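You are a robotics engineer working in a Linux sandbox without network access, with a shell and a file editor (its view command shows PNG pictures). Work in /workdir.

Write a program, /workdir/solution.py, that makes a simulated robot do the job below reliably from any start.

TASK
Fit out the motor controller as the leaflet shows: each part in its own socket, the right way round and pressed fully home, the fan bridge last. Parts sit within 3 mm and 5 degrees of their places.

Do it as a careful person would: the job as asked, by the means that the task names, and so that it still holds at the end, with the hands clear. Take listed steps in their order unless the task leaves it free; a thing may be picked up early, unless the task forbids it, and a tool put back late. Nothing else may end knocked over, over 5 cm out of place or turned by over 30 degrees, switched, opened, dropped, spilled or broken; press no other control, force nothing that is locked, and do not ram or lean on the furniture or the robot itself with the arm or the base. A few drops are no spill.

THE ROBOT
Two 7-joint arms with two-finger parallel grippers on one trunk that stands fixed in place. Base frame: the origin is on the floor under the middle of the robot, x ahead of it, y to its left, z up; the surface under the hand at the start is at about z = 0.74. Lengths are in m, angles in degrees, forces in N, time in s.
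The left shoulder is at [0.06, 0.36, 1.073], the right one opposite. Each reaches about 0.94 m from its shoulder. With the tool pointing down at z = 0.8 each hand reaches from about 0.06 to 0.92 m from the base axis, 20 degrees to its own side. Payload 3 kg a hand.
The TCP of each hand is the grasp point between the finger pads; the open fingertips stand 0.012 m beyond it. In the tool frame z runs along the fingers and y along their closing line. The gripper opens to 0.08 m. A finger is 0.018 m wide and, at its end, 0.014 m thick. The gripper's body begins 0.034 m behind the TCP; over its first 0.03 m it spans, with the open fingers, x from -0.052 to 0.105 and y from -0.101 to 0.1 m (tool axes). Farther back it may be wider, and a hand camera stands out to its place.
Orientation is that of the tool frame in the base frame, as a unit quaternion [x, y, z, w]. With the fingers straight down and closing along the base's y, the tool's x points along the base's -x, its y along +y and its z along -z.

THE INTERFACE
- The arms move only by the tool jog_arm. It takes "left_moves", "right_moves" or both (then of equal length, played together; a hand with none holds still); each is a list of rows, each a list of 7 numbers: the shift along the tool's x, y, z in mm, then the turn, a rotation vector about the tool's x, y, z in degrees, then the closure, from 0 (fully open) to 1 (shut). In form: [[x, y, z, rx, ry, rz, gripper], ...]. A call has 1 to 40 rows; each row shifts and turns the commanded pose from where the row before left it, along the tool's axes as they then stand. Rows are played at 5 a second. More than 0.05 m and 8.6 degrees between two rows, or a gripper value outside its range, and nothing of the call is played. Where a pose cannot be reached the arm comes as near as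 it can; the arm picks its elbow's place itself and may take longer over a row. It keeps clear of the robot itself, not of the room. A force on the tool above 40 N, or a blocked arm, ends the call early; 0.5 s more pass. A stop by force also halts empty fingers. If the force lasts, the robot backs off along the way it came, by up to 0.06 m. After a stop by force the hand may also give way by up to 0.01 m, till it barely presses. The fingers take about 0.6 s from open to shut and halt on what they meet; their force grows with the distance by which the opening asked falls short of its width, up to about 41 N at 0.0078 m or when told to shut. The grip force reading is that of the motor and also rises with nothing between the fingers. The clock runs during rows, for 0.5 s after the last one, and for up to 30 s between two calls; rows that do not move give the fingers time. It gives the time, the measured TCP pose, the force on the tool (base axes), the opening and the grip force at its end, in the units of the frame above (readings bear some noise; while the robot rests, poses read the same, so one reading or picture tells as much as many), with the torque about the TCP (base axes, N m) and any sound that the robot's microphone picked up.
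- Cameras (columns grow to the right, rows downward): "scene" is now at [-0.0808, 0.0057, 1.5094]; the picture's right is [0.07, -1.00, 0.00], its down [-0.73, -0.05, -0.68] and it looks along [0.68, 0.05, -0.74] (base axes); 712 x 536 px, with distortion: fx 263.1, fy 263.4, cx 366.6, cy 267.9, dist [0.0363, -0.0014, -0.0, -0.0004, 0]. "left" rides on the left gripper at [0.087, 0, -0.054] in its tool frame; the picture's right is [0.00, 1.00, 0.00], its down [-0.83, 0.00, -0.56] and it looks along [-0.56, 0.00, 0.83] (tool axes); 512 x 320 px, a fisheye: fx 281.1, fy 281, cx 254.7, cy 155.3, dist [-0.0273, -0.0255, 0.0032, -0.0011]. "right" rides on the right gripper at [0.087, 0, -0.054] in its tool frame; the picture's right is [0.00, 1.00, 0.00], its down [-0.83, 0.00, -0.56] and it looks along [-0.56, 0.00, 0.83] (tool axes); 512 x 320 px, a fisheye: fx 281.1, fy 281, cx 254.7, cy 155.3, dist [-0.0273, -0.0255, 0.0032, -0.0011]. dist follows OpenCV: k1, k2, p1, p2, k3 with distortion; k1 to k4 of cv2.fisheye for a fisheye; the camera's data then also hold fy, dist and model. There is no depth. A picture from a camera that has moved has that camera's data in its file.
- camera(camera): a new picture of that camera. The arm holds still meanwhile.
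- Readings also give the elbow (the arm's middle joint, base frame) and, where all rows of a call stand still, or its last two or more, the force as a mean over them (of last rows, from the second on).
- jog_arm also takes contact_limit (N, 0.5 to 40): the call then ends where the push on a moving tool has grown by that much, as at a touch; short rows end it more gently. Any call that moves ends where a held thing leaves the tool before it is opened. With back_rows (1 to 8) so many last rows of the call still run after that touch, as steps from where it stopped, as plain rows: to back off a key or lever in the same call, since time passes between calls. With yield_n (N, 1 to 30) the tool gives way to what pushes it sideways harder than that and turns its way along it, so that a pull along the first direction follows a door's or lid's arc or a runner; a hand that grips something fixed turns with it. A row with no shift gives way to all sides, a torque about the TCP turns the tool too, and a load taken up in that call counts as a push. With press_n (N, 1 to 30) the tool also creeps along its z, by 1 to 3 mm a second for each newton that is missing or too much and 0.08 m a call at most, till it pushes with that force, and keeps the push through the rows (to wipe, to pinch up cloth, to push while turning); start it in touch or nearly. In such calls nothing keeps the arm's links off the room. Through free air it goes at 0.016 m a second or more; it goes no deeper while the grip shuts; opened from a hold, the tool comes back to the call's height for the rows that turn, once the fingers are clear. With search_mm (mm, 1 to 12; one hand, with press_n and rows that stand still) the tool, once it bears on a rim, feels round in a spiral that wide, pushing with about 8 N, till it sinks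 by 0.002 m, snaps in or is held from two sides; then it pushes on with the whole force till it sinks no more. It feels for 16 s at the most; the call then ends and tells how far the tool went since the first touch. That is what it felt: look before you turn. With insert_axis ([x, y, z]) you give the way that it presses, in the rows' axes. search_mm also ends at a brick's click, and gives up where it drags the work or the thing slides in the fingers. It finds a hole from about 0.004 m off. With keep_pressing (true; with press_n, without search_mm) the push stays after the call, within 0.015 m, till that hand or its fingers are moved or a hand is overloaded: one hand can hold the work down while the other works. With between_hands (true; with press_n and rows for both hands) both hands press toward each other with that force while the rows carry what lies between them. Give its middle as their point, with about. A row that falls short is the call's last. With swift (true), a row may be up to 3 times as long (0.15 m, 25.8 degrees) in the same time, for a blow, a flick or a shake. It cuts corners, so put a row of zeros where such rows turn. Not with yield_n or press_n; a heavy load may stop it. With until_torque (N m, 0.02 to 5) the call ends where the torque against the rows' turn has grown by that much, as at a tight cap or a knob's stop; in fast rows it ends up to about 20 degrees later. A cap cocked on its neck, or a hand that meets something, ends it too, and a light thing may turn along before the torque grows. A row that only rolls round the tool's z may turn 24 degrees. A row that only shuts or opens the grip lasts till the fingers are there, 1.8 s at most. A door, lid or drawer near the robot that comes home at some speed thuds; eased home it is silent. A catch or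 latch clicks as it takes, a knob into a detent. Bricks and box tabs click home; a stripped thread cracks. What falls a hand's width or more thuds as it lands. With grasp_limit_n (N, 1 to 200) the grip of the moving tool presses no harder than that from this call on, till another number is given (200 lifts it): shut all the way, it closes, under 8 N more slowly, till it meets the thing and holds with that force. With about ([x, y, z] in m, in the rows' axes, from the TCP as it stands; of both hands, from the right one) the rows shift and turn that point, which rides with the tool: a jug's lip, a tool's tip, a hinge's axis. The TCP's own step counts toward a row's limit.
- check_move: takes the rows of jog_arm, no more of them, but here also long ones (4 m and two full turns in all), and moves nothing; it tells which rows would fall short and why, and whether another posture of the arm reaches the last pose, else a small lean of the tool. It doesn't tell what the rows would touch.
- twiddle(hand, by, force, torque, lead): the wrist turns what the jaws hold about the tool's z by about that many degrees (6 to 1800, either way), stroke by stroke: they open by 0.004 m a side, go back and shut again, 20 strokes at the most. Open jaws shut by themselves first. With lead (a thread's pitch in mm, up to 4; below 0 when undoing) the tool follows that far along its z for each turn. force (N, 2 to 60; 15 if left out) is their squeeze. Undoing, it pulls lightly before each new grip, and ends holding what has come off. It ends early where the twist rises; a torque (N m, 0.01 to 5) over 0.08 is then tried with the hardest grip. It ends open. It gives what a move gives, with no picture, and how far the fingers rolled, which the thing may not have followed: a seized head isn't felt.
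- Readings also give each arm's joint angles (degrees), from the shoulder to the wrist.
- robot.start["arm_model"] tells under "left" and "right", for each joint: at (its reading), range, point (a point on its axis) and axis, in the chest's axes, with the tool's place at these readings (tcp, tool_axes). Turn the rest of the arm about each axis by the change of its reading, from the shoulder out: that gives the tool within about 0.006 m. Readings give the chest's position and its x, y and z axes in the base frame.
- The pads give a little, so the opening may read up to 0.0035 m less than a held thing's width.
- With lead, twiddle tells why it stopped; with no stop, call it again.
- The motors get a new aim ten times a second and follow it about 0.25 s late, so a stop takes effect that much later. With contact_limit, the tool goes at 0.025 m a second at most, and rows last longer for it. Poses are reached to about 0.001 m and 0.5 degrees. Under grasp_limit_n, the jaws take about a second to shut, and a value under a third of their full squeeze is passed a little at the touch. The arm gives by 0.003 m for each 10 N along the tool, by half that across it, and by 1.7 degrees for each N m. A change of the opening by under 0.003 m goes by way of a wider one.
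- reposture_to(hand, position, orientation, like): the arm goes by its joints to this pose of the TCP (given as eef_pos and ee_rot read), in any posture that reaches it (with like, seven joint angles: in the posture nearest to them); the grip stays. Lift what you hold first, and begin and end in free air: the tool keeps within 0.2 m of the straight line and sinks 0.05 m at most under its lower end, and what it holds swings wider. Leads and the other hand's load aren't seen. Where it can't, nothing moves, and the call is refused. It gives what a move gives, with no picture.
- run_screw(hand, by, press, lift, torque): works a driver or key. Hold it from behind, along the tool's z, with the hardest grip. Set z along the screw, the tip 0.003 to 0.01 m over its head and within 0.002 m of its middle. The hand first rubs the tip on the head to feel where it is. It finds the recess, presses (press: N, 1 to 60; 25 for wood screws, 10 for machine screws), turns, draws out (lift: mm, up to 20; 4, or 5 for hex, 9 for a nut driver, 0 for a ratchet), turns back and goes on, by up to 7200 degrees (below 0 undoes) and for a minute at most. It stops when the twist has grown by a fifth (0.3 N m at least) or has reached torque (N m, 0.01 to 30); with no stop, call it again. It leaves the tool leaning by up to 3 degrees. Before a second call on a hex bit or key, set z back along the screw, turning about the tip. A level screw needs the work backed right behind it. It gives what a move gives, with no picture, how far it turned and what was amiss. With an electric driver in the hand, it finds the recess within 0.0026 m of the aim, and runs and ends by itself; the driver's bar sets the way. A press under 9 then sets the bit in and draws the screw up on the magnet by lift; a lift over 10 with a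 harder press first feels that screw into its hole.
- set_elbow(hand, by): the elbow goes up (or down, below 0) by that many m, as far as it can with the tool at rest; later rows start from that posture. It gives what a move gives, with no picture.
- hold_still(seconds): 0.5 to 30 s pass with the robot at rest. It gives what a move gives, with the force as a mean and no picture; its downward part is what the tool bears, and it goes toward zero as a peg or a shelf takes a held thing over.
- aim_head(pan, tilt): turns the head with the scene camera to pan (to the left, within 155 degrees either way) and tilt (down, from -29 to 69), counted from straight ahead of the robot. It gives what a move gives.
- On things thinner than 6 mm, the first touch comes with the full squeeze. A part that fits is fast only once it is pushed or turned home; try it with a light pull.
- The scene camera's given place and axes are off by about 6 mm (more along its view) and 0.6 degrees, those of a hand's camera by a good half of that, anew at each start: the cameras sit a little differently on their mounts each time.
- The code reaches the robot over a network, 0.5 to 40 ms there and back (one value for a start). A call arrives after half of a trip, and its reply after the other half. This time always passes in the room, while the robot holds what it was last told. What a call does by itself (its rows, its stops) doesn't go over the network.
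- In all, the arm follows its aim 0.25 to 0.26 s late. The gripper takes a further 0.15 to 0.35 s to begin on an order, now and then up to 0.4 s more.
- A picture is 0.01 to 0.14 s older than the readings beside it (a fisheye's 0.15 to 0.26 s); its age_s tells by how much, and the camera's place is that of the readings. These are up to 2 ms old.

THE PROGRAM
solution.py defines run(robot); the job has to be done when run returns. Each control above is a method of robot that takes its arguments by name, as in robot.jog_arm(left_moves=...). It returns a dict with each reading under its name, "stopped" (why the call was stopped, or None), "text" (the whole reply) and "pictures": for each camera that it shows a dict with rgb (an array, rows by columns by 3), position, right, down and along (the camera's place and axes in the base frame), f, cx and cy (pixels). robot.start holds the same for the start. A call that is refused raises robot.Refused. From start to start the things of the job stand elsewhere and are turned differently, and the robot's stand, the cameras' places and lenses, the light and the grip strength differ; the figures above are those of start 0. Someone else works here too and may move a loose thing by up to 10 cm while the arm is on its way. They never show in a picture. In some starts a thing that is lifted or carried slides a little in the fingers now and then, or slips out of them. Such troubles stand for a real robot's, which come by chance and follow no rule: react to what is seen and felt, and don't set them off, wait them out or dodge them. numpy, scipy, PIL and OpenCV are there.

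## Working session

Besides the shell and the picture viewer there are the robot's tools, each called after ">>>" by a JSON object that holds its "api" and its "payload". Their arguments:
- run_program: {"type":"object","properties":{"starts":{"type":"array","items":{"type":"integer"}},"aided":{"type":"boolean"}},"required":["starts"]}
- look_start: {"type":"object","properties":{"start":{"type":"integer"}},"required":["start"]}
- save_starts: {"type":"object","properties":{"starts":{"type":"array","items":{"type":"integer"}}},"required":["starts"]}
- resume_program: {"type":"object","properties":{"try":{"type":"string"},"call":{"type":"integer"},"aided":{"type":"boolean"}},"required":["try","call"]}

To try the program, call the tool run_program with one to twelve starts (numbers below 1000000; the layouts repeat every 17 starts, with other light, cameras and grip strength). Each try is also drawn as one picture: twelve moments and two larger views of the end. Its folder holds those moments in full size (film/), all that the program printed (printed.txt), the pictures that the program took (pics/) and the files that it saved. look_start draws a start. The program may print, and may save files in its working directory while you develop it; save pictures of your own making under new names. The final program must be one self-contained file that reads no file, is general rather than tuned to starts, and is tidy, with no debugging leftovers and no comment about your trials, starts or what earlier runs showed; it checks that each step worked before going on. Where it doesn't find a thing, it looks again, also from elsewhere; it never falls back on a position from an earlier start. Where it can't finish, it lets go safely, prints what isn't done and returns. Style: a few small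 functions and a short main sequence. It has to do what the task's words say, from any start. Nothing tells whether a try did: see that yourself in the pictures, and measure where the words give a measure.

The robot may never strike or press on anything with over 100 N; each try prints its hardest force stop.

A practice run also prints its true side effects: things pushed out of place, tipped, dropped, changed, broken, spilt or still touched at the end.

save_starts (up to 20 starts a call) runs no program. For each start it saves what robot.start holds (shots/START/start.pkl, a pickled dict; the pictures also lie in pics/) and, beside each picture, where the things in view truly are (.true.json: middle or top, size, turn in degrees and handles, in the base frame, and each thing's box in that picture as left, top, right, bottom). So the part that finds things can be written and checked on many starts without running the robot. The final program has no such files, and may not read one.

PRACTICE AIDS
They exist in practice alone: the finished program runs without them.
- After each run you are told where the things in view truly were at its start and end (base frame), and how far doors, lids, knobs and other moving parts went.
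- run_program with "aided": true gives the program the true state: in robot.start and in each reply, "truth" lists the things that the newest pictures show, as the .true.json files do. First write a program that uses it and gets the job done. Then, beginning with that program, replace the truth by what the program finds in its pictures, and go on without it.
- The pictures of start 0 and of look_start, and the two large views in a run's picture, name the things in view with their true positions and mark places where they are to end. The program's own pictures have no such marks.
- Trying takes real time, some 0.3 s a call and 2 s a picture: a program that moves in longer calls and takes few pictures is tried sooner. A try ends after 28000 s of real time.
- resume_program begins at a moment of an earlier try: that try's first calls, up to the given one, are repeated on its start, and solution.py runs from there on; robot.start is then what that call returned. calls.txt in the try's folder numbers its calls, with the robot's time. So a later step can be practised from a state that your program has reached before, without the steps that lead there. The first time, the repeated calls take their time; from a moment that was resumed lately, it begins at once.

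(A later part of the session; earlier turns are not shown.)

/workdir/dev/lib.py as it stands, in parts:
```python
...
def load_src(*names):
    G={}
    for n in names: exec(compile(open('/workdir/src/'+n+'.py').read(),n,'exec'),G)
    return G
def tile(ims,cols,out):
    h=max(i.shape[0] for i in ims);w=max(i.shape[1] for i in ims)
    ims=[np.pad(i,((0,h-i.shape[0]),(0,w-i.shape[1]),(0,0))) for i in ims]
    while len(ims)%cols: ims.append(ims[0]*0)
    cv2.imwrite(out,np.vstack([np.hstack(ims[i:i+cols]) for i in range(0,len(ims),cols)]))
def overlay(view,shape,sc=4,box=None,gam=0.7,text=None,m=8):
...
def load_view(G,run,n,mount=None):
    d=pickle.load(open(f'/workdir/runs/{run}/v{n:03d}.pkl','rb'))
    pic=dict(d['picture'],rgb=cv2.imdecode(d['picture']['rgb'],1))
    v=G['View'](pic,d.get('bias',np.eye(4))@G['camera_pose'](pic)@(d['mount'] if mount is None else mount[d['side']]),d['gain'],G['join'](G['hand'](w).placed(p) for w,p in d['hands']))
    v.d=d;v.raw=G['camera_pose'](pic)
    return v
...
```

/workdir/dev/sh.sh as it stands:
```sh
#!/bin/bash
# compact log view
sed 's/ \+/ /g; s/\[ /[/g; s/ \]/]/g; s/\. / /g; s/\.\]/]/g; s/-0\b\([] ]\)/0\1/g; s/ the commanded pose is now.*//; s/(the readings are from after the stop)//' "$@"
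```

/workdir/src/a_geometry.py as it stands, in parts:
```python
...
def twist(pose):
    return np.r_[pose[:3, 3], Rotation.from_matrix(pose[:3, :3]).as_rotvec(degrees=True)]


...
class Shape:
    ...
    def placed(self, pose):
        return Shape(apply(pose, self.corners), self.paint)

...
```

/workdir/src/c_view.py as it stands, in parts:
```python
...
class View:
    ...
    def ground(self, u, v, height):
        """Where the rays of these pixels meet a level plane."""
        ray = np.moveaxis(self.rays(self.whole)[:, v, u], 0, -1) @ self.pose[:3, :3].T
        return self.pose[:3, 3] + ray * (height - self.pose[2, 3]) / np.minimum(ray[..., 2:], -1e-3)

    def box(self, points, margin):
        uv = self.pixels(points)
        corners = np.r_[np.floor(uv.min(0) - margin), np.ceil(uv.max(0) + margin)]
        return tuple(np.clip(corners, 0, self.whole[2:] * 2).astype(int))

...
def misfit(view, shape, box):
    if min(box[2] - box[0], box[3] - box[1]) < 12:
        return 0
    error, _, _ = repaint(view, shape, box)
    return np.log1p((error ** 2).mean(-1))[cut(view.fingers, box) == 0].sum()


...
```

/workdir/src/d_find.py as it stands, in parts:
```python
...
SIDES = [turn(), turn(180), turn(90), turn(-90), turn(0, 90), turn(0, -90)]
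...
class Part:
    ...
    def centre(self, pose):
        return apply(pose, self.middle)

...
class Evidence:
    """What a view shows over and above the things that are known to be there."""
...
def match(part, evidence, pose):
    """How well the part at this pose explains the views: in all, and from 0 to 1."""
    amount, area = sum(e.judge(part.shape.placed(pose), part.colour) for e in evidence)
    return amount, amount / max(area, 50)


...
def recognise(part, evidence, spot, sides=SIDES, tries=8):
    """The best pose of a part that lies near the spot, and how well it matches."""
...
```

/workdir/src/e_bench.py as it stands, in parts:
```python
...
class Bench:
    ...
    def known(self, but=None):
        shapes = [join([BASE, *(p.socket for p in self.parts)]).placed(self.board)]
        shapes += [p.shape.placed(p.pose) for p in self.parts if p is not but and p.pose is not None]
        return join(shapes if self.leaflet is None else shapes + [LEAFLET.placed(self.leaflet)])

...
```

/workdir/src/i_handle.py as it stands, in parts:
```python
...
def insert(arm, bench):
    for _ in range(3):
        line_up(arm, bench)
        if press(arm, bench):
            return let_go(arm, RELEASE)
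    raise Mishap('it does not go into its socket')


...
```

```bash
cd /workdir && dev/sh.sh runs/012_start2/log.txt | grep -v " view\|recognise" | awk '/FIT yellow/{f=1} f' | grep -v "jog . [0-9]* \[\|> \|< pick\|< insert\|< attempt True\|DONE" | sed 's/ q \[[^]]*\] e-\?[0-9]*//; s/stopped in row.*changed.*/touch/' | cut -c1-190 | head -90
```

```text
 622 469 === FIT yellow fuse
 655 495 < locate True yellow fuse [526.9 281.8 751.8][-44.4 1 -86.1] TRUTH yellow fuse err [-0.5 0.5 0.5] dyaw -179 tilt 87/86
 657 495 < choose (left, Grip(z[0 1 0] y[-1 0 0] at[0 -12.4 5.5] w18.5 m2.0), turn)
 663 506 jog l 5 {'contact_limit': 4} [529.6 283.8 765.5][-134.7 3.7 179.1] w26.3 F [-0.5, 0.4, 0.0] stops so far: 4, the hardest at 40 N
 666 508 < close_on Grip(z[0 1 0] y[-1 0 0] at[0 -12.9 4.9] w17.7 m2.0)
 670 508 < meeting (Grip(z[0 0 -1] y[0 -1 0] at[0 0 29] w4.9 m3.6), Grips, [397.9 6.7 929.4][180 -15 -45])
 684 520 swing l 0 {'like': [36.1, 0.6, 0.0, 143.9, 75.3, 44.6, -108.9]} [401.7 12.6 942][104.6 43.1 -159] w17.3 F [-0.2, 0.4, 0.4] stops so far: 4, the hardest at 40 N
 687 523 swing r 0 {'like': [21.4, -13.8, 0.0, 145.8, 58.3, 58.5, -9.4]} [424.5 -97.5 1029.8][-179.9 -15 134.9] w79.7 F [0.2, -0.5, -0.3] stops so far: 4, the hardest at 40 N
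 691 524 < inspect None yellow fuse [398.4 7.4 929.6][179.8 -15.5 -47] TRUTH yellow fuse err [0.2 0.5 -0.2] dyaw -179 tilt 47/49
 694 527 jog r 4 {'contact_limit': 4} [404.1 -13.2 947.9][179.8 -15.7 133.2] w12.8 F [0.3, -0.7, -0.1] stops so far: 4, the hardest at 40 N
 697 530 < close_on Grip(z[0 0 -1] y[0 -1 0] at[0.4 0 28.6] w4.4 m3.6)
 704 534 < inspect None yellow fuse [398.3 7 929.3][-179 -16 -47.2] TRUTH yellow fuse err [0.2 0 -0.5] dyaw -179 tilt 46/49
 708 538 swing l 0 {'like': [-10.1, -26.5, 0.0, 145.7, -0.0, 60.7, -10.2]} [450.6 429.4 1070.6][-179.8 0 179.9] w60.5 F [0.6, -0.2, -0.6] stops so far: 4, the hardest at 40 N
 710 541 swing r 0 {'like': [45.2, 0.2, 0.0, 138.4, -0.0, 41.4, -45.0]} [402.8 -13.6 947.8][-89.8 0.1 -179.8] w4.0 F [0.1, -0.5, 0.4] stops so far: 4, the hardest at 40 N
 710 541 < hand_over right
 714 543 < slippage 0.56 yellow fuse [425.9 -115.1 803.9][-89.8 -0.3 -0.4] TRUTH yellow fuse err [-1 0.9 -0.6] dyaw -180 tilt 2/1
 715 543 track False [0 0 0] q 0.23 of 7315 [469.6 -29.6 765.9][-89.8 0 0] ([0.47, -0.03, 0.764], -90.0)
 722 548 < find_board None
 729 550 < find_board_again None
 733 555 jog r 17 REL[1.3 2.7 14.2 0.1 -0.1 0.1] w4.0 F [0.1, -0.3, 0.1] stops so far: 4, the hardest at 40 N
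 735 556 jog r 1 REL[-0.4 0.3 7.4 0.1 -0.1 -0.1] w4.0 F [-0.2, -0.3, -0.1] stops so far: 4, the hardest at 40 N
 738 558 jog r 9 {'contact_limit': 14} REL[-0.3 0.1 -0.2 0 -0.2 0.1] w4.0 F [0.9, 1.1, 0.1] touch
 738 558 < press True
 743 561 track False [0 0 0] q 0.21 of 7510 [469.7 -29.3 765.9][-89.9 0 0] ([0.47, -0.03, 0.764], -90.0)
 743 561 < seated True yellow fuse [427 -113.2 768.3][-89.8 -0.3 0] TRUTH yellow fuse err [0 0.9 -0.2] dyaw -180 tilt 1/0
 743 561 seated q 0.87
 743 561 === FIT claw relay
 784 591 < locate True claw relay [328.7 -51 750.3][-7.6 0.5 -1.1] TRUTH relay err [-0.1 0.3 0.3] dyaw -1 tilt 0/1
 788 591 < choose (right, Grip(z[0 0 -1] y[-1 0 0] at[0 0 25.9] w15.3 m11.2), fit)
 793 602 jog r 13 {'contact_limit': 4} [329.5 -52.2 776.8][-97.9 -1.3 179.6] w23.1 F [0.3, 0.0, 0.2] stops so far: 4, the hardest at 40 N
 797 606 < close_on Grip(z[0 0 -1] y[-1 0 0] at[0 -0.6 26.3] w15.8 m11.2)
 805 610 < slippage 0.78 claw relay [475.9 -116 804.9][-89.7 -0.2 0.1] TRUTH relay err [-0.1 0.1 -0.1] dyaw 0 tilt 2/0
 806 610 track False [0 0 0] q 0.34 of 14672 [469.7 -29.3 765.9][-89.9 0 0] ([0.47, -0.03, 0.764], -90.0)
 813 614 < find_board [464 -28 765.5][-92 0 0]
 820 616 < find_board_again None
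 824 618 jog r 6 REL[0.5 0 7.9 0 -0.2 0.2] w15.4 F [-3.3, -1.3, 1.3] stops so far: 4, the hardest at 40 N
 832 621 jog r 9 {'contact_limit': 14} REL[0.3 -0.2 -0.7 -0.2 0.3 0.2] w15.4 F [-2.6, -0.4, 2.4] touch
 832 621 < press True
 840 625 track True [0.43 -0.18 0.13] q 0.35 of 11712 [469.5 -29.6 765.9][-89.7 0 0] ([0.47, -0.03, 0.764], -90.0)
 841 625 < seated True claw relay [475.8 -117.8 767.3][-89.5 0.2 -0.2] TRUTH relay err [-0.2 0.1 -0.7] dyaw 0 tilt 0/0
 841 625 seated q 0.55
 841 625 === FIT green plug
 853 634 < locate True green plug [344.2 -2.6 750][-83.3 -0.1 0.2] TRUTH green terminal plug err [0 0.4 0] dyaw 1 tilt 0/0
 856 634 < choose (right, Grip(z[0 0 -1] y[0 -1 0] at[0 -0.2 21.9] w12.4 m10.5), fit)
 860 644 jog r 11 {'contact_limit': 4} [343.8 -2.9 773.4][-83.4 0.1 -179.9] w20.6 F [0.1, -0.5, -0.3] stops so far: 4, the hardest at 40 N
 866 648 < close_on Grip(z[0 0 -1] y[0 -1 0] at[0.6 -0.2 21.8] w12.3 m10.5)
 873 651 < slippage 0.60 green plug [520.6 43.8 799.7][-89.6 -0.2 -0.2] TRUTH green terminal plug err [-0.5 -0.2 -0.3] dyaw 0 tilt 1/0
 873 651 track True [0.12 0.91 0.03] q 0.37 of 13949 [470.4 -29.7 765.9][-89.7 0 0] ([0.47, -0.03, 0.764], -90.0)
 877 652 jog r 1 REL[1.2 0.7 12.2 0.1 0.1 0.1] w11.9 F [-0.2, 0.7, 0.7] stops so far: 4, the hardest at 40 N
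 878 653 jog r 1 REL[-0.2 1 9.4 0.1 -0.3 0] w11.9 F [-0.4, -0.1, 0.4] stops so far: 4, the hardest at 40 N
 880 654 jog r 1 REL[-1.1 -0.9 9 0.1 0.1 0] w11.9 F [0.5, 0.1, -0.1] stops so far: 4, the hardest at 40 N
 882 655 jog r 1 REL[-1 -1.6 10.6 0.1 0.1 0] w11.9 F [0.1, 0.9, 0.7] stops so far: 4, the hardest at 40 N
 884 655 jog r 1 REL[-0.8 0.4 9.6 -0.4 0.1 0] w11.9 F [-0.2, 0.6, -0.3] stops so far: 4, the hardest at 40 N
 888 657 jog r 10 {'contact_limit': 14} REL[-1.2 -0.1 7.2 -0.6 0.1 0] w11.9 F [-2.7, -1.2, 0.2] touch
 900 661 jog r 10 {'press_n': 22} REL[-0.2 0 -0.5 0.4 0.3 -0.3] w11.9 F [-0.1, -1.1, 0.8] stopped in row 10 (right hand): it sank and bears again, or is held from two sides;
 900 661 < press True
 908 665 track False [0 0 0] q 0.30 of 9651 [470.4 -29.7 765.9][-89.7 0 0] ([0.47, -0.03, 0.764], -90.0)
 909 665 < seated True green plug [522 46.8 766.6][-90 0.3 0.4] TRUTH green terminal plug err [-0.3 -0.2 -0.4] dyaw 0 tilt 0/0
 909 665 seated q 0.37
 909 665 === FIT grey plug
 924 673 < locate True grey plug [554.8 -184.9 750][-60 0.4 1.8] TRUTH grey terminal plug err [0.4 0.7 -0.1] dyaw 0 tilt 0/2
 928 673 < choose (right, Grip(z[0 0 -1] y[0 -1 0] at[0 -0.2 21.9] w12.4 m10.5), fit)
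 937 685 jog r 10 {'contact_limit': 4} [554 -184.6 770.8][-59.9 0.6 -178] w20.3 F [-1.0, 0.5, 0.3] stops so far: 4, the hardest at 40 N
 941 688 < close_on Grip(z[0.01 0 -1] y[0 -1 0] at[0.2 -0.2 22.1] w12.1 m10.5)
 949 690 < slippage 0.46 grey plug [524.7 13.9 803.3][-89.6 0 0.3] TRUTH grey terminal plug err [-0.6 -0.1 0.2] dyaw -1 tilt 1/0
 950 690 track True [0.7 -0.27 -0.59] q 0.38 of 12802 [470.1 -30.4 765.9][-90.3 0 0] ([0.47, -0.03, 0.764], -90.0)
 955 692 jog r 1 REL[-1.3 -0.6 12.1 -0.1 0.1 0.3] w11.7 F [-0.6, -0.2, 1.1] stops so far: 4, the hardest at 40 N
 957 693 jog r 1 REL[1.8 -0.4 9.8 -0.1 0.1 -0.2] w11.7 F [-0.2, -0.8, -1.3] stops so far: 4, the hardest at 40 N
 959 693 jog r 1 REL[0.3 -0.6 8.7 -0.1 -0.4 0.3] w11.7 F [-0.1, 0.0, 0.4] stops so far: 4, the hardest at 40 N
 961 694 jog r 1 REL[0.7 -0.5 10.1 0.4 0.2 -0.2] w11.7 F [0.3, 0.7, 0.1] stops so far: 4, the hardest at 40 N
 963 695 jog r 1 REL[-0.4 -0.8 9.7 -0.1 0.1 0.3] w11.7 F [-1.1, 0.2, 0.9] stops so far: 4, the hardest at 40 N
 969 697 jog r 10 {'contact_limit': 14} REL[-1.2 -0.6 2.5 0 0.6 0.4] w11.7 F [0.8, 3.2, -3.7] touch
 976 699 jog r 9 {'contact_limit': 26} REL[-1.1 -0.2 0 -0.1 0.4 0.3] w11.7 F [0.1, -0.4, 0.1] touch
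 976 699 < press True
 983 703 track True [-0.34 0.21 0.5] q 0.36 of 10553 [470.3 -30 765.9][-89.8 0 0] ([0.47, -0.03, 0.764], -90.0)
 983 703 < seated True grey plug [521.9 13.3 767.2][-89.5 0.4 -0.2] TRUTH grey terminal plug err [-0.2 1.2 0.1] dyaw 0 tilt 0/0
 983 703 seated q 0.41
 983 703 === FIT blue plug
1002 715 < locate True blue plug [485.4 335.9 754.2][3.3 -88 -50.7] TRUTH blue terminal plug err [0.2 -0.4 2.5] dyaw -128 tilt 0/89
1007 715 < choose (left, Grip(z[-0.97 0 0.26] y[0 1 0] at[15.8 -0.2 11.9] w12.4 m6.6), turn)
1007 715 TIME UP
1007 715 END cpu 187
```

```bash
cd /workdir && cat >> dev/lib.py <<'E'
ALL=('a_geometry','b_models','c_view','d_find','e_bench','f_arm','g_grips','h_look','i_handle','j_main')
def bench_of(G,v):
    B=v.d['bench'];b=G['Bench'](B[0]);b.leaflet=B[1]
    for k,p in enumerate(b.parts):
        p.pose=B[2][k];p.fitted=B[3][k] if len(B)>3 else False
    return b
E
grep -n "view\|FIT\|locate" runs/012_start2/log.txt | tail -8 | cut -c1-150; cat > dev/v3.py <<'E'
import sys; sys.path.insert(0,'dev')
from lib import *
G=load_src(*ALL);globals().update(G)
run,name=sys.argv[1],sys.argv[2];vs=[load_view(G,run,int(n)) for n in sys.argv[3:]]
b=bench_of(G,vs[0]);p=[p for p in b.parts if p.name==name][0]
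spot=b.ground(p.centre(p.pose));ev=[Evidence(v,b.known(but=p)) for v in vs]
ims=[]
for sides in (SIDES,SIDES[:1]):
    pose,q=recognise(p,ev,spot,sides);print(twist(pose).round(1),q,match(p,ev,pose),[misfit(v,p.shape.placed(pose),v.box(spot+np.array([[-25,-25,0],[25,25,30],[25,-25,0],[-25,25,30]]),6)) for v in vs])
    for v in vs: ims+=overlay(v,p.shape.placed(pose),4,m=20)
tile(ims,4,'pics/a.png')
E
python dev/v3.py 012_start2 "blue plug" $(grep "view" runs/012_start2/log.txt | tail -2 | awk '{print $4}')
```

```text
570: 921  673   view 96 right
572: 924  673  < locate True grey plug [ 554.8 -184.9  750. ][-60.    0.4   1.8] TRUTH grey terminal plug err [ 0.4  0.7 -0.1] dyaw 0 tilt 0/2
586: 949  690    view 97 right
601: 982  703    view 98 right
607: 983  703  === FIT blue plug
610: 991  710   view 99 left
612: 998  715   view 100 left
614:1002  715  < locate True blue plug [485.4 335.9 754.2][  3.3 -88.  -50.7] TRUTH blue terminal plug err [ 0.2 -0.4  2.5] dyaw -128 tilt 0/89
[485.4 335.9 754.2 -37.6 -82.5 -36.2] 0.7012360825878979 (np.float64(2819.6702880859375), np.float64(0.7012360825878979)) [np.float32(5619.3735), np.float32(4430.978)]
[476.8 345.5 740.4  -0.4  -0.4 131.5] 0.7819076546338393 (np.float64(2891.4945068359375), np.float64(0.7819076546338393)) [np.float32(2443.224), np.float32(2017.7195)]
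```

View /workdir/pics/a.png

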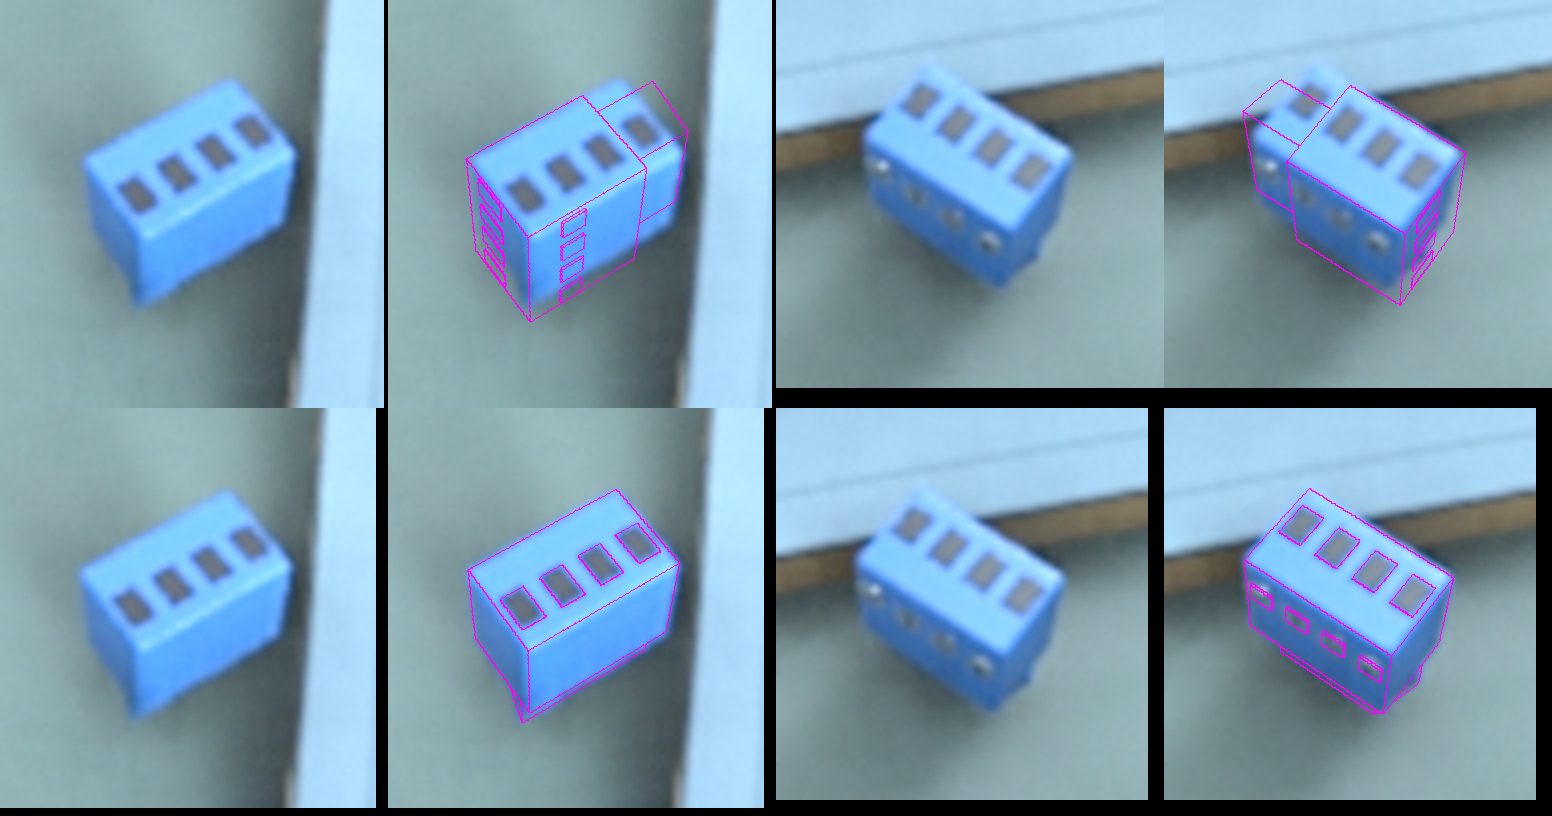

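```bash
cd /workdir && ls && ls src dev && cat build.sh && wc -l src/* && cat src/a_geometry.py src/b_models.py
```

```text
build.sh
dev
pics
runs
shots
solution.py
src
src_old
start0
tab.py
dev:
ba.py
base.py
board_dims.pkl
c1.py
c2.py
cal_009_start1.pkl
cal_009_start2.pkl
cfg.py
colsamples.pkl
colstats.py
crop.py
e1.py
e2.py
e3.py
e4.py
e5.py
e6.py
fitboard.py
fithold.py
fitlib.py
fitparts.py
gt.pkl
ins.py
k2.py
kin.py
lib.py
m1.py
m2.py
m3.py
m5.py
mont.py
o1.py
o2.py
part_dims.pkl
poses.pkl
probe.py
sh.sh
t1.py
t2.py
t3.py
t4.py
v1.py
v2.py
v3.py
x1.py
x2.py

src:
a_geometry.py
b_models.py
c_view.py
d_find.py
e_bench.py
f_arm.py
g_grips.py
h_look.py
i_handle.py
j_main.py
#!/bin/bash
# usage: build.sh [extra files appended after the sources]
cd /workdir; cat src/[a-j]_*.py "$@" > solution.py; python -c "compile(open('solution.py').read(),'s','exec')"; wc -l solution.py
  110 src/a_geometry.py
   88 src/b_models.py
  189 src/c_view.py
  119 src/d_find.py
  105 src/e_bench.py
  187 src/f_arm.py
  103 src/g_grips.py
  167 src/h_look.py
  248 src/i_handle.py
   68 src/j_main.py
 1384 total
import collections
import contextlib
import copy
import functools
import itertools

import cv2
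import numpy as np
from numpy.linalg import inv, norm
from scipy.ndimage import maximum_filter
from scipy.optimize import least_squares
from scipy.spatial.transform import Rotation

cv2.setNumThreads(1)


# ---------------------------------------------------------------- geometry (mm, degrees, 4 x 4 poses)

def frame(shift=(0, 0, 0), turn=(0, 0, 0)):
    pose = np.eye(4)
    pose[:3, :3] = cv2.Rodrigues(np.radians(turn, dtype=float))[0]
    pose[:3, 3] = shift
    return pose


def shift(x=0, y=0, z=0):
    return frame((x, y, z))


def turn(x=0, y=0, z=0):
    return frame(turn=(x, y, z))


def from_axes(position, axes):
    return frame(1000 * np.array(position), Rotation.from_matrix(np.transpose(axes)).as_rotvec(degrees=True))


def apply(pose, points):
    return np.asarray(points) @ pose[:3, :3].T + pose[:3, 3]


def twist(pose):
    return np.r_[pose[:3, 3], Rotation.from_matrix(pose[:3, :3]).as_rotvec(degrees=True)]


def gap(a, b):
    """Distance and angle between two poses."""
    step = twist(inv(a) @ b)
    return norm(step[:3]), norm(step[3:])


def wrapped(angle, middle):
    return middle + (angle - middle + 180) % 360 - 180


def at(pose, position):
    """The same orientation at another position."""
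    moved = pose.copy()
    moved[:3, 3] = position
    return moved


class Shape:
    """A set of six-sided convex blocks, each of one material."""
    FACES = np.array([(0, 1, 3, 2), (4, 6, 7, 5), (0, 4, 5, 1), (2, 3, 7, 6), (0, 2, 6, 4), (1, 5, 7, 3)])

    def __init__(self, corners, paint):
        self.corners, self.paint = corners, paint

    def __add__(self, other):
        return Shape(np.concatenate([self.corners, other.corners]), np.r_[self.paint, other.paint])

    def placed(self, pose):
        return Shape(apply(pose, self.corners), self.paint)

    def planes(self):
        quad = self.corners[:, self.FACES]
        normal = np.cross(quad[:, :, 2] - quad[:, :, 0], quad[:, :, 3] - quad[:, :, 1])
        normal /= norm(normal, axis=-1, keepdims=True)
        return normal, (normal * quad[:, :, 0]).sum(-1)

    @property
    def points(self):
        return self.corners.reshape(-1, 3)


def block(material, size, heights, xs=(0,), ys=(0,), taper=0):
    """Equal upright blocks at all xs and ys; taper widens their back and narrows their front."""
    corners = [[(x + i * (size[0] + j * taper) / 2, y + j * size[1] / 2, z)
                for i in (-1, 1) for j in (-1, 1) for z in heights] for x in xs for y in ys]
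    return Shape(np.array(corners, float), np.full(len(corners), PAINT[material]))


def join(shapes):
    return functools.reduce(Shape.__add__, shapes)


def row(count, pitch, middle=0):
    return middle + pitch * (np.arange(count) - (count - 1) / 2)


def clearance(a, b, shifts=np.zeros((1, 3)), enough=20):
    """For each shift of shape a: how far it keeps from shape b at the least; below 0 where they may meet."""
    (normal_a, offset_a), (normal_b, offset_b) = a.planes(), b.planes()
    room = np.dstack([np.einsum('ifx,jcx->ijfc', normal_a, b.corners).min(-1) - offset_a[:, None],
                      np.einsum('jfx,icx->ijfc', normal_b, a.corners).min(-1) - offset_b])
    rate = np.concatenate(np.broadcast_arrays(-normal_a[:, None], normal_b[None]), 2)
    middle = shifts.mean(0)
    close = (room + rate @ middle).max(-1) < enough + norm(shifts - middle, axis=1).max()
    return (room[close][..., None] + rate[close] @ shifts.T).max(1).min(0, initial=enough)

# ---------------------------------------------------------------- what the things look like

# A material, the two ends of a range of its hue (log red / green, log blue / green), the width of that range,
# and its least and greatest log brightness, in a picture that is balanced to give the mat MAT_RGB.
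COLOURS = [
    ('mat', (-.29, .185), (-.26, .17), .05, 4.2, 5.3), ('table', (-.23, -.01), (-.19, .01), .05, 4, 5),
    ('pcb', (-1.05, -.42), (-.12, 0), .07, 3.6, 5.4), ('black', (-.1, .1), (-.04, .07), .08, 2, 4.55),
    ('black', (-.3, .2), (-.2, .05), .13, 2, 3.85), ('metal', (-.12, .05), (-.06, .2), .1, 4.3, 6),
    ('white', (-.06, -.02), (-.06, .07), .07, 4.7, 6), ('grey', (-.16, .13), (-.09, .1), .06, 4.2, 5.5),
    ('purple', (.1, .35), (.42, .95), .16, 3.5, 5.2), ('blue', (-1.1, .7), (-.35, .52), .17, 3.4, 5.3),
    ('green', (-1.25, -.66), (-.55, -.34), .12, 3.3, 5.3), ('orange', (.4, -.4), (.58, -1.1), .16, 3.3, 5.3),
    ('red', (.6, 0), (1.8, -.15), .22, 3.3, 5.4), ('yellow', (.02, -.4), (.1, -2.2), .15, 3.8, 5.8)]
PAINT = {name: k for k, name in enumerate([*dict.fromkeys(entry[0] for entry in COLOURS), 'pins', 'other'])}
MAT_RGB = np.array([90, 120, 145])

# Parts stand on the tips of their pins at z = 0; their front, which faces the robot once fitted, is -y.
DRIVER = join([
    block('pins', (.7, 18.4), (0, 6), (-6.35, 6.35)), block('black', (2.5, 20.3), (6, 8.5), (-6.35, 6.35)),
    block('purple', (15.6, 24.5), (8.5, 10.2), ys=[-1.1]), block('yellow', (6.7, 5.8), (10.2, 14.5), ys=[-9.6]),
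    block('metal', (11, 14), (10.2, 12.4), ys=[2.3]), block('metal', (1.2, 14), (12.4, 24), row(5, 2.45), [2.3])])
PROCESSOR = join([
    block('pins', (36.2, .7), (0, 6), ys=(-7.62, 7.62)), block('black', (38.1, 2.5), (6, 8.5), ys=(-7.62, 7.62)),
    block('blue', (46, 18.5), (8.5, 10.1)), block('black', (19.5, 12), (10.1, 12.8), [1.8]),
    block('metal', (8, 7.8), (10.1, 13.8), [-20.5]), block('red', (4.5, 3.7), (10.1, 12.3), [17.3])])
RELAY = join([
    block('metal', (6.1, .8), (0, 9), ys=[-7.2]), block('metal', (.8, 4.4), (0, 9), (-4.25, 4.25), [6.3]),
    block('black', (15.3, 22.5), (9, 33.8)), block('white', (14, 4.5), (33.8, 33.9), ys=[-8.6])])
BRIDGE = join([
    block('orange', (4.8, 13.6), (0, 8), (-58, 58)), block('orange', (10.2, 24.2), (8, 30.5), (-58, 58)),
    block('orange', (126, 42), (30.5, 33.4)), block('black', (40, 40), (33.4, 43.6))])


# Sockets stand on the circuit board, z = 0.
DRIVER_SOCKET = block('black', (3.65, 21.4), (0, 8.5), (-6.35, 6.35)) + block('yellow', (8.2, 4.4), (0, .1), ys=[-16.7])
PROCESSOR_SOCKET = block('black', (39.1, 3.6), (0, 8.5), ys=(-7.62, 7.62))
RELAY_SOCKET = join([
    block('white', (18.4, 25.4), (0, 10.2)), block('black', (7.5, 1.9), (10.2, 10.3), ys=[-7]),
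    block('black', (1.9, 5.5), (10.2, 10.3), (-4.25, 4.25), [6.1]), block('white', (14.5, 3.2), (0, .1), ys=[-15.7])])
BRIDGE_SOCKET = block('orange', (10.1, 19.3), (0, 8.6), (-58, 58)) + block('other', (5.9, 14.8), (8.6, 8.7), (-58, 58))


def plug(colour, poles):
    shape = join([
        block(colour, (5 * poles - 3, 6.9), (0, 8.2), taper=2), block(colour, (5 * poles, 12.1), (8.2, 23.8)),
        block('black', (3, 4.5), (23.8, 23.9), row(poles, 5.1), [1.4]),
        block('metal', (3, .3), (16.5, 19.5), row(poles, 5.1), [-6.2])])
    socket = block(colour, (5 * poles + 4, 11.6), (0, 9)) + block('other', (5 * poles - 2.2, 7.4), (9, 9.1), taper=2)
    return shape, socket, colour


def fuse(colour):
    shape = join([block('metal', (5.2, .7), (0, 6.5), (-4.65, 4.65)), block(colour, (18.5, 3.7), (6.5, 17)),
                  block(colour, (19.1, 4.9), (17, 19))])
    return shape, block('black', (21.9, 6.9), (0, 9)) + block(colour, (28.7, 13.3), (0, .1)), colour


# The order of the leaflet: name, shape, socket, main colour, and the place of the pin tips when pressed home.
ASSEMBLY = [
    ('driver X', DRIVER, DRIVER_SOCKET, 'purple', -76, 4, 2.5),
    ('driver Y', DRIVER, DRIVER_SOCKET, 'purple', -42, 4, 2.5),
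    ('driver Z', DRIVER, DRIVER_SOCKET, 'purple', -8, 4, 2.5),
    ('processor', PROCESSOR, PROCESSOR_SOCKET, 'blue', -55, -44, 2.5),
    ('red fuse', *fuse('red'), 40, -43, 2.5),
    ('yellow fuse', *fuse('yellow'), 84, -43, 2.5),
    ('brake relay', RELAY, RELAY_SOCKET, 'black', 52, 6, 2),
    ('claw relay', RELAY, RELAY_SOCKET, 'black', 88, 6, 2),
    ('green plug', *plug('green', 4), -76, 52, 1.3),
    ('grey plug', *plug('grey', 4), -42, 52, 1.3),
    ('blue plug', *plug('blue', 4), -8, 52, 1.3),
    ('orange plug', *plug('orange', 3), 86, 52, 1.3),
    ('fan bridge', BRIDGE, BRIDGE_SOCKET, 'orange', -42, 4, 1.5)]

# The board's axes: x to the robot's right, y away from it, z = 0 on top of the circuit board.
MAT, TABLE = -15.5, -25.5
TABLE_TOP = 740     # above the floor
BASE = join([
    block('table', (1100, 540), (TABLE - 20, TABLE), ys=[30]),
    block('mat', (720, 300), (TABLE, MAT), ys=[-50]), block('other', (125, 18), (MAT, MAT + .1), [-283], [-180]),
    block('other', (240, 148), (MAT, -9)), block('pcb', (224, 132), (-9, 0)),
    block('other', (10, 10), (0, 12.5), (30, 45), [55]), block('black', (12, 12), (0, 1.5), [-2], [-44]),
    block('black', (20, 26), (MAT, -7), row(3, 60, -230), [40]),
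    block('black', (26, 13), (MAT, -7), row(3, 60, -230), [-35]),
    block('black', (7.5, 22), (MAT, -7), (-290, -240), [-115]), block('black', (43, 23), (MAT, -7), [-180], [-115]),
    block('black', (16, 23), (MAT, -5), (170, 230), [40]), block('black', (20, 13.5), (MAT, -7), [290], [40]),
    block('black', (128, 22), (MAT, -7), [235], [-70])])
LEAFLET = Shape(np.array([[(x, y * depth + 96, z) for x in (-210, 210) for y in (-1, 1)
                           for depth, z in ((97, 0), (8, 265))]], float), np.array([PAINT['other']]))
```

```bash
cd /workdir && cat src/c_view.py src/d_find.py
```

```text
# ---------------------------------------------------------------- pictures

NOISE = 12      # grey levels by which a painted model may differ from a picture
TRUST = .1      # neighbouring pixels err together, so each counts for less than one reading


@functools.lru_cache(8)
def fisheye_rays(lens, size, fine):
    """Unit rays of a picture, with fine x fine staggered samples to a pixel."""
    fx, fy, cx, cy, *dist = lens
    v, u = np.mgrid[:size[0] * fine, :size[1] * fine]
    x = ((u + (v % fine + .5) / fine) / fine - .5 - cx) / fx
    y = ((v + (u % fine + .5) / fine) / fine - .5 - cy) / fy
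    angle = radius = np.hypot(x, y) + 1e-9
    for _ in range(8):
        angle = radius / np.polyval([*dist[::-1], 1], angle ** 2)
    return np.stack([np.sin(angle) * x / radius, np.sin(angle) * y / radius, np.cos(angle)]).astype(np.float32)


def camera_pose(picture):
    return from_axes(picture['position'], [picture['right'], picture['down'], picture['along']])


class View:
    """A picture of a hand camera, with the means to draw shapes into it."""

    def __init__(self, picture, pose, gain, fingers):
        self.rgb = np.float32(picture['rgb'] * gain)
        self.size = self.rgb.shape[:2]
        self.lens = (picture['f'], picture['fy'], picture['cx'], picture['cy'], *picture['dist'])
        self.pose = pose
        self.whole = (0, 0, self.size[1], self.size[0])
        self.fingers = cv2.dilate(self.draw(fingers, self.whole)[1], np.ones((3, 3)))
        self.fingers[self.rays(self.whole)[2] < .53] = 1

    def past(self, shape):
        """The same view, less what the shape hides."""
        view = copy.copy(self)
        view.fingers = np.maximum(self.fingers, cv2.dilate(self.draw(shape, self.whole)[1], np.ones((9, 9))))
        return view

    def hue(self):
        rgb = smooth(self.rgb, .7) + 6
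        return np.log(rgb[..., ::2] / rgb[..., 1:2])

    def likeness(self):
        """Per material and pixel: how well the colour suits it, from 0 to 1."""
        light = np.log(smooth(self.rgb, .7).mean(-1) + 6)
        maps = np.zeros((len(PAINT), *self.size), np.float32)
        maps[[PAINT['pins'], PAINT['other']]] = .35
        for name, start, end, width, dark, bright in COLOURS:
            line, hue = np.float32(np.subtract(end, start)), self.hue - np.float32(start)
            off = hue - np.clip(hue @ line / (line @ line), 0, 1)[..., None] * line
            off = (off ** 2).sum(-1) / width ** 2 + ((light - np.clip(light, dark, bright)) / .15) ** 2
            maps[PAINT[name]] = np.maximum(maps[PAINT[name]], 1 / (1 + off ** 2))
        return maps

    def paint(self, shape, box):
        """Per pixel: the material seen (or -1) and its nearness."""
        face, near = self.draw(shape, box)
        return np.where(face < 0, -1, shape.paint[face // 6]), near

    def rays(self, box, fine=1):
        u0, v0, u1, v1 = np.multiply(box, fine)
        return fisheye_rays(self.lens, self.size, fine)[:, v0:v1, u0:u1]

    def pixels(self, points):
        fx, fy, cx, cy, *dist = self.lens
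        local = (points - self.pose[:3, 3]) @ self.pose[:3, :3]
        radius = np.hypot(local[..., 0], local[..., 1]) + 1e-9
        angle = np.minimum(np.arctan2(radius, local[..., 2]), 1.5)
        scale = angle * np.polyval([*dist[::-1], 1], angle ** 2) / radius
        return local[..., :2] * scale[..., None] * (fx, fy) + (cx, cy)

    def ground(self, u, v, height):
        """Where the rays of these pixels meet a level plane."""
        ray = np.moveaxis(self.rays(self.whole)[:, v, u], 0, -1) @ self.pose[:3, :3].T
        return self.pose[:3, 3] + ray * (height - self.pose[2, 3]) / np.minimum(ray[..., 2:], -1e-3)

    def box(self, points, margin):
        uv = self.pixels(points)
        corners = np.r_[np.floor(uv.min(0) - margin), np.ceil(uv.max(0) + margin)]
        return tuple(np.clip(corners, 0, self.whole[2:] * 2).astype(int))

    def draw(self, shape, box, fine=1):
        """Per sample: the face seen (6 * block + side, or -1) and its nearness (1 / distance)."""
        rays = self.rays(box, fine)
        face, near = np.full(rays.shape[1:], -1, np.int16), np.zeros(rays.shape[1:], np.float32)
        normal, offset = shape.placed(inv(self.pose)).planes()
        uv = (self.pixels(shape.corners) + .5 - box[:2]) * fine
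        span = np.ptp(uv, axis=1).max(1, keepdims=True)
        margin = 2 + span ** 2 / (500 * fine)
        starts, ends = (np.maximum(e, 0).astype(int) for e in (uv.min(1) - margin, uv.max(1) + margin))
        for k, (start, end) in enumerate(zip(starts, ends)):
            window = np.s_[start[1]:end[1], start[0]:end[0]]
            front = offset[k] < 0
            if near[window].size and front.any():
                meet = np.tensordot(np.float32(normal[k] / offset[k][:, None]), rays[(slice(None), *window)], 1)
                entry = meet[front].min(0)
                hit = (entry > meet[~front].max(0)) & (entry > near[window])
                near[window][hit] = entry[hit]
                face[window][hit] = 6 * k + np.flatnonzero(front)[meet[front][:, hit].argmin(0)]
        return face, near


def cut(image, box):
    return image[box[1]:box[3], box[0]:box[2]]


def smooth(image, sigma):
    return cv2.GaussianBlur(image, (0, 0), sigma).reshape(image.shape) if sigma else image


def slope(image):
    return np.stack(np.gradient(image, axis=(1, 0)), -1)


def background(image, cover, blur):
    """The picture as it would look behind the covered pixels."""
    outside = np.dstack([image, np.ones_like(cover)]) * (np.float32(cover < .03) + 1e-6)
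    spread = smooth(outside, 1.5 + blur) + .01 * cv2.blur(outside, (21 + 10 * int(blur),) * 2)
    return spread[..., :3] / spread[..., 3:]


def repaint(view, shape, box, blur=0):
    """Paints the shape over the background, each kind of face in the colour that suits the picture best.

    Per pixel: what is left over, the slope of the paint, and the shape's nearness (0 off it, -1 if hidden)."""
    image = smooth(cut(view.rgb, box), blur)
    fine = 3 if image.size < 15000 and not blur else 2
    face, near = view.draw(shape, box, fine)
    label = np.where(face < 0, -1, 6 * shape.paint[face // 6] + face % 6)
    share = np.dstack([cv2.resize(np.float32(label == k), image.shape[1::-1], interpolation=cv2.INTER_AREA)
                       for k in [-2, *np.flatnonzero(np.bincount(label[label >= 0]))]])
    share = smooth(share, np.hypot(.7, blur))
    cover = share.sum(-1, keepdims=True)
    near = cv2.dilate(near[::fine, ::fine], np.ones((5 + 2 * int(2 * blur),) * 2))
    near[cv2.dilate(cut(view.fingers, box), np.ones((1 + 2 * int(blur),) * 2)) > .97 * near] = -1
    back = background(image, cover, blur)
    wanted, basis = image - (1 - cover) * back, share[near > 0]
    mean = (basis.T @ image[near > 0] + 1) / (basis.sum(0)[:, None] + .01)
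    colours = np.linalg.solve(basis.T @ basis + .3 * np.eye(len(mean)), basis.T @ wanted[near > 0] + .3 * mean)
    paint = share @ np.float32(colours)
    return (wanted - paint) / NOISE, (slope(paint) - back[..., None] * slope(cover)) / NOISE, near


def misfit(view, shape, box):
    if min(box[2] - box[0], box[3] - box[1]) < 12:
        return 0
    error, _, _ = repaint(view, shape, box)
    return np.log1p((error ** 2).mean(-1))[cut(view.fingers, box) == 0].sum()


def compare(view, shape, pose, blur):
    """The normal equations for a step of the pose, in its own axes, that suits the view better."""
    shape = shape.placed(pose)
    box = view.box(shape.points, 6 + 2 * blur)
    if min(box[2] - box[0], box[3] - box[1]) < 12:
        return np.zeros((6, 7))
    error, edge, near = repaint(view, shape, box, blur)
    used = (near > 0) & (abs(edge).sum((2, 3)) > .02)
    error, edge = error[used], edge[used]
    points = apply(view.pose, view.rays(box)[:, used].T / near[used][:, None])
    local = apply(inv(pose), points)
    flow = np.stack([view.pixels(points + .1 * axis) - view.pixels(points) for axis in pose[:3, :3].T], -1) / .1
    pull = -edge @ flow
    jacobian = np.concatenate([pull, np.radians(np.cross(local[:, None], pull))], -1).reshape(-1, 6)
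    trusted = TRUST * jacobian / np.repeat(1 + (error ** 2).mean(1), 3)[:, None]
    return trusted.T @ np.c_[jacobian, error.ravel()]


def refine(views, shapes, start, spread, axes=np.eye(4), blurs=(2, 2, 1, 1, 1, 0, 0, 0, 0)):
    """The pose at which the shapes match the views best, and how firmly the views fix it.

    The spread tells how far it may lie from the start, along and about the given axes."""
    pose = start
    axes = np.kron(np.eye(2), axes[:3, :3].T @ pose[:3, :3])
    prior = axes.T @ np.diag(1 / np.square(spread)) @ axes
    for blur in blurs:
        equations = sum(compare(view, shape, pose, blur) for view in views for shape in shapes)
        firm, pull = equations[:, :6], equations[:, 6]
        step = np.linalg.solve(1.2 * firm + prior, pull + prior @ twist(inv(pose) @ start))
        step /= max(1, norm(step[:3]) / 3, norm(step[3:]) / 6)
        pose = pose @ frame(step[:3], step[3:])
    return pose, firm


# ---------------------------------------------------------------- recognising parts

SIDES = [turn(), turn(180), turn(90), turn(-90), turn(0, 90), turn(0, -90)]
LEANING = [turn(a) @ turn(0, 0, b) for a in (45, 90, 135) for b in range(0, 360, 45) if a != 90 or b % 90]
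LYING = (8, 8, 4, 8, 8, 20)


class Part:
    def __init__(self, name, shape, socket, colour, x, y, depth):
        self.name, self.shape, self.socket, self.colour = name, shape, socket.placed(shift(x, y)), PAINT[colour]
        self.seat = shift(x, y, depth)                  # its place on the board when pressed home
        self.rim = socket.points[:, 2].max() - depth    # how far above that place it meets the socket
        self.middle = (shape.points.min(0) + shape.points.max(0)) / 2
        self.radius = norm(shape.points - self.middle, axis=1).max()
        self.stands = np.ptp(shape.points[shape.points[:, 2] == 0, 1]) > 5      # upright, on its own
        self.pose = None                                # where it was last seen
        self.tried, self.fitted = [], False             # the grips in which it has been picked up

    def centre(self, pose):
        return apply(pose, self.middle)

    def resting(self, turned, spot):
        """Its pose when it lies like this on the surface at the spot."""
        pose = at(turned, spot - turned[:3, :3] @ self.middle)
        return shift(z=spot[2] - apply(pose, self.shape.points)[:, 2].min()) @ pose


class Evidence:
    """What a view shows over and above the things that are known to be there."""

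    def __init__(self, view, known):
        self.view = view
        paint, near = view.paint(known, view.whole)
        expected = np.take_along_axis(view.likeness, paint[None] % len(PAINT), 0)[0]
        self.gain = (view.likeness - expected) * (view.fingers < near + 1e-9)
        self.near = np.maximum(near, view.fingers)

    def slide(self, shape, reach):
        """Shifts the drawn shape to where it explains most; gives that amount and the shift in pixels."""
        outer = self.view.box(shape.points, reach)
        inner = self.view.box(shape.points, 0)
        if min(inner[2] - inner[0], inner[3] - inner[1]) < 4:
            return 0, np.zeros(2)
        paint, _ = self.view.paint(shape, inner)
        total = sum(cv2.matchTemplate(cut(self.gain[k], outer), np.float32(paint == k), cv2.TM_CCORR)
                    for k in np.unique(shape.paint))
        _, amount, _, corner = cv2.minMaxLoc(total)
        return amount, np.add(corner, outer[:2]) - inner[:2]

    def judge(self, shape, colour):
        """How much the shape explains, less what is left of its colour around it; and its area in view."""
        box = self.view.box(shape.points, 6)
        paint, near = self.view.paint(shape, box)
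        seen = near > .985 * cut(self.near, box)
        if not seen.any():
            return np.zeros(2)
        gain = self.gain[:, box[1]:box[3], box[0]:box[2]]
        rim = cv2.dilate(np.uint8(paint >= 0), np.ones((9, 9))) > cv2.dilate(np.uint8(paint >= 0), np.ones((3, 3)))
        explained = np.take_along_axis(gain, paint[None] % len(PAINT), 0)[0][seen].sum()
        return np.array([explained - gain[colour][rim].clip(0).sum(), seen.sum()])


def match(part, evidence, pose):
    """How well the part at this pose explains the views: in all, and from 0 to 1."""
    amount, area = sum(e.judge(part.shape.placed(pose), part.colour) for e in evidence)
    return amount, amount / max(area, 50)


def best_of(part, evidence, poses):
    """The pose that accounts best for both the colours and the edges in the views."""
    points = np.vstack([apply(pose, part.shape.points) for pose in poses])
    return max(poses, key=lambda pose: match(part, evidence, pose)[0] - sum(
        misfit(e.view, part.shape.placed(pose), e.view.box(points, 6)) for e in evidence))


def triangulate(views, point, shifts):
    """The step that shifts the point by these pixels in the views, at about the same height."""
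    rates = [(v.pixels(point + np.eye(3)) - v.pixels(point)).T for v in views] + [[(0, 0, .3)]]
    return np.linalg.lstsq(np.vstack(rates), np.r_[np.ravel(shifts), 0], rcond=None)[0]


def recognise(part, evidence, spot, sides=SIDES, tries=8):
    """The best pose of a part that lies near the spot, and how well it matches."""
    views, guesses = [e.view for e in evidence], []
    reach = [int((4 + .6 * part.radius) * v.lens[0] / norm(v.pose[:3, 3] - spot)) for v in views]
    for side, yaw in itertools.product(sides, range(0, 360, 15)):
        pose = part.resting(turn(z=yaw) @ side, spot)
        amounts, shifts = zip(*(e.slide(part.shape.placed(pose), r) for e, r in zip(evidence, reach)))
        guesses.append((sum(amounts), frame(triangulate(views, part.centre(pose), shifts)) @ pose))
    starts = []
    for _, pose in sorted(guesses, key=lambda guess: -guess[0]):
        if len(starts) < tries and all(gap(pose, other)[1] > 35 for other in starts):
            starts.append(pose)
    poses = [refine(views, [part.shape], pose, LYING, blurs=(2, 2, 1, 1, 0, 0))[0] for pose in starts]
    best, _ = refine(views, [part.shape], best_of(part, evidence, poses), LYING, blurs=(0, 0, 0))
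    return best, match(part, evidence, best)[1]


def sharpness(view, points):
    """How well a view shows these points; 0 where it does not."""
    uv = np.float32(view.pixels(points))
    free = cv2.erode(np.float32(view.fingers == 0), np.ones((15, 15)), borderValue=0)
    return cv2.remap(free, uv, None, cv2.INTER_NEAREST) * (250 / norm(points - view.pose[:3, 3], axis=-1)) ** 6


def mosaic(views, images, points):
    """The images of several views, laid onto a grid of points."""
    weights = [sharpness(view, points) for view in views]
    layers = [cv2.remap(image, np.float32(view.pixels(points)), None, cv2.INTER_LINEAR)
              for view, image in zip(views, images)]
    return np.float32(sum(w * layer for w, layer in zip(weights, layers)) / (sum(weights) + 1e-4))


def peaks(image, size, count=4):
    image = smooth(image, size)
    rows, columns = np.nonzero((image == cv2.dilate(image, np.ones((9, 9)))) & (image > max(.015, .3 * image.max())))
    return sorted(zip(rows, columns), key=lambda peak: -image[peak])[:count]
```

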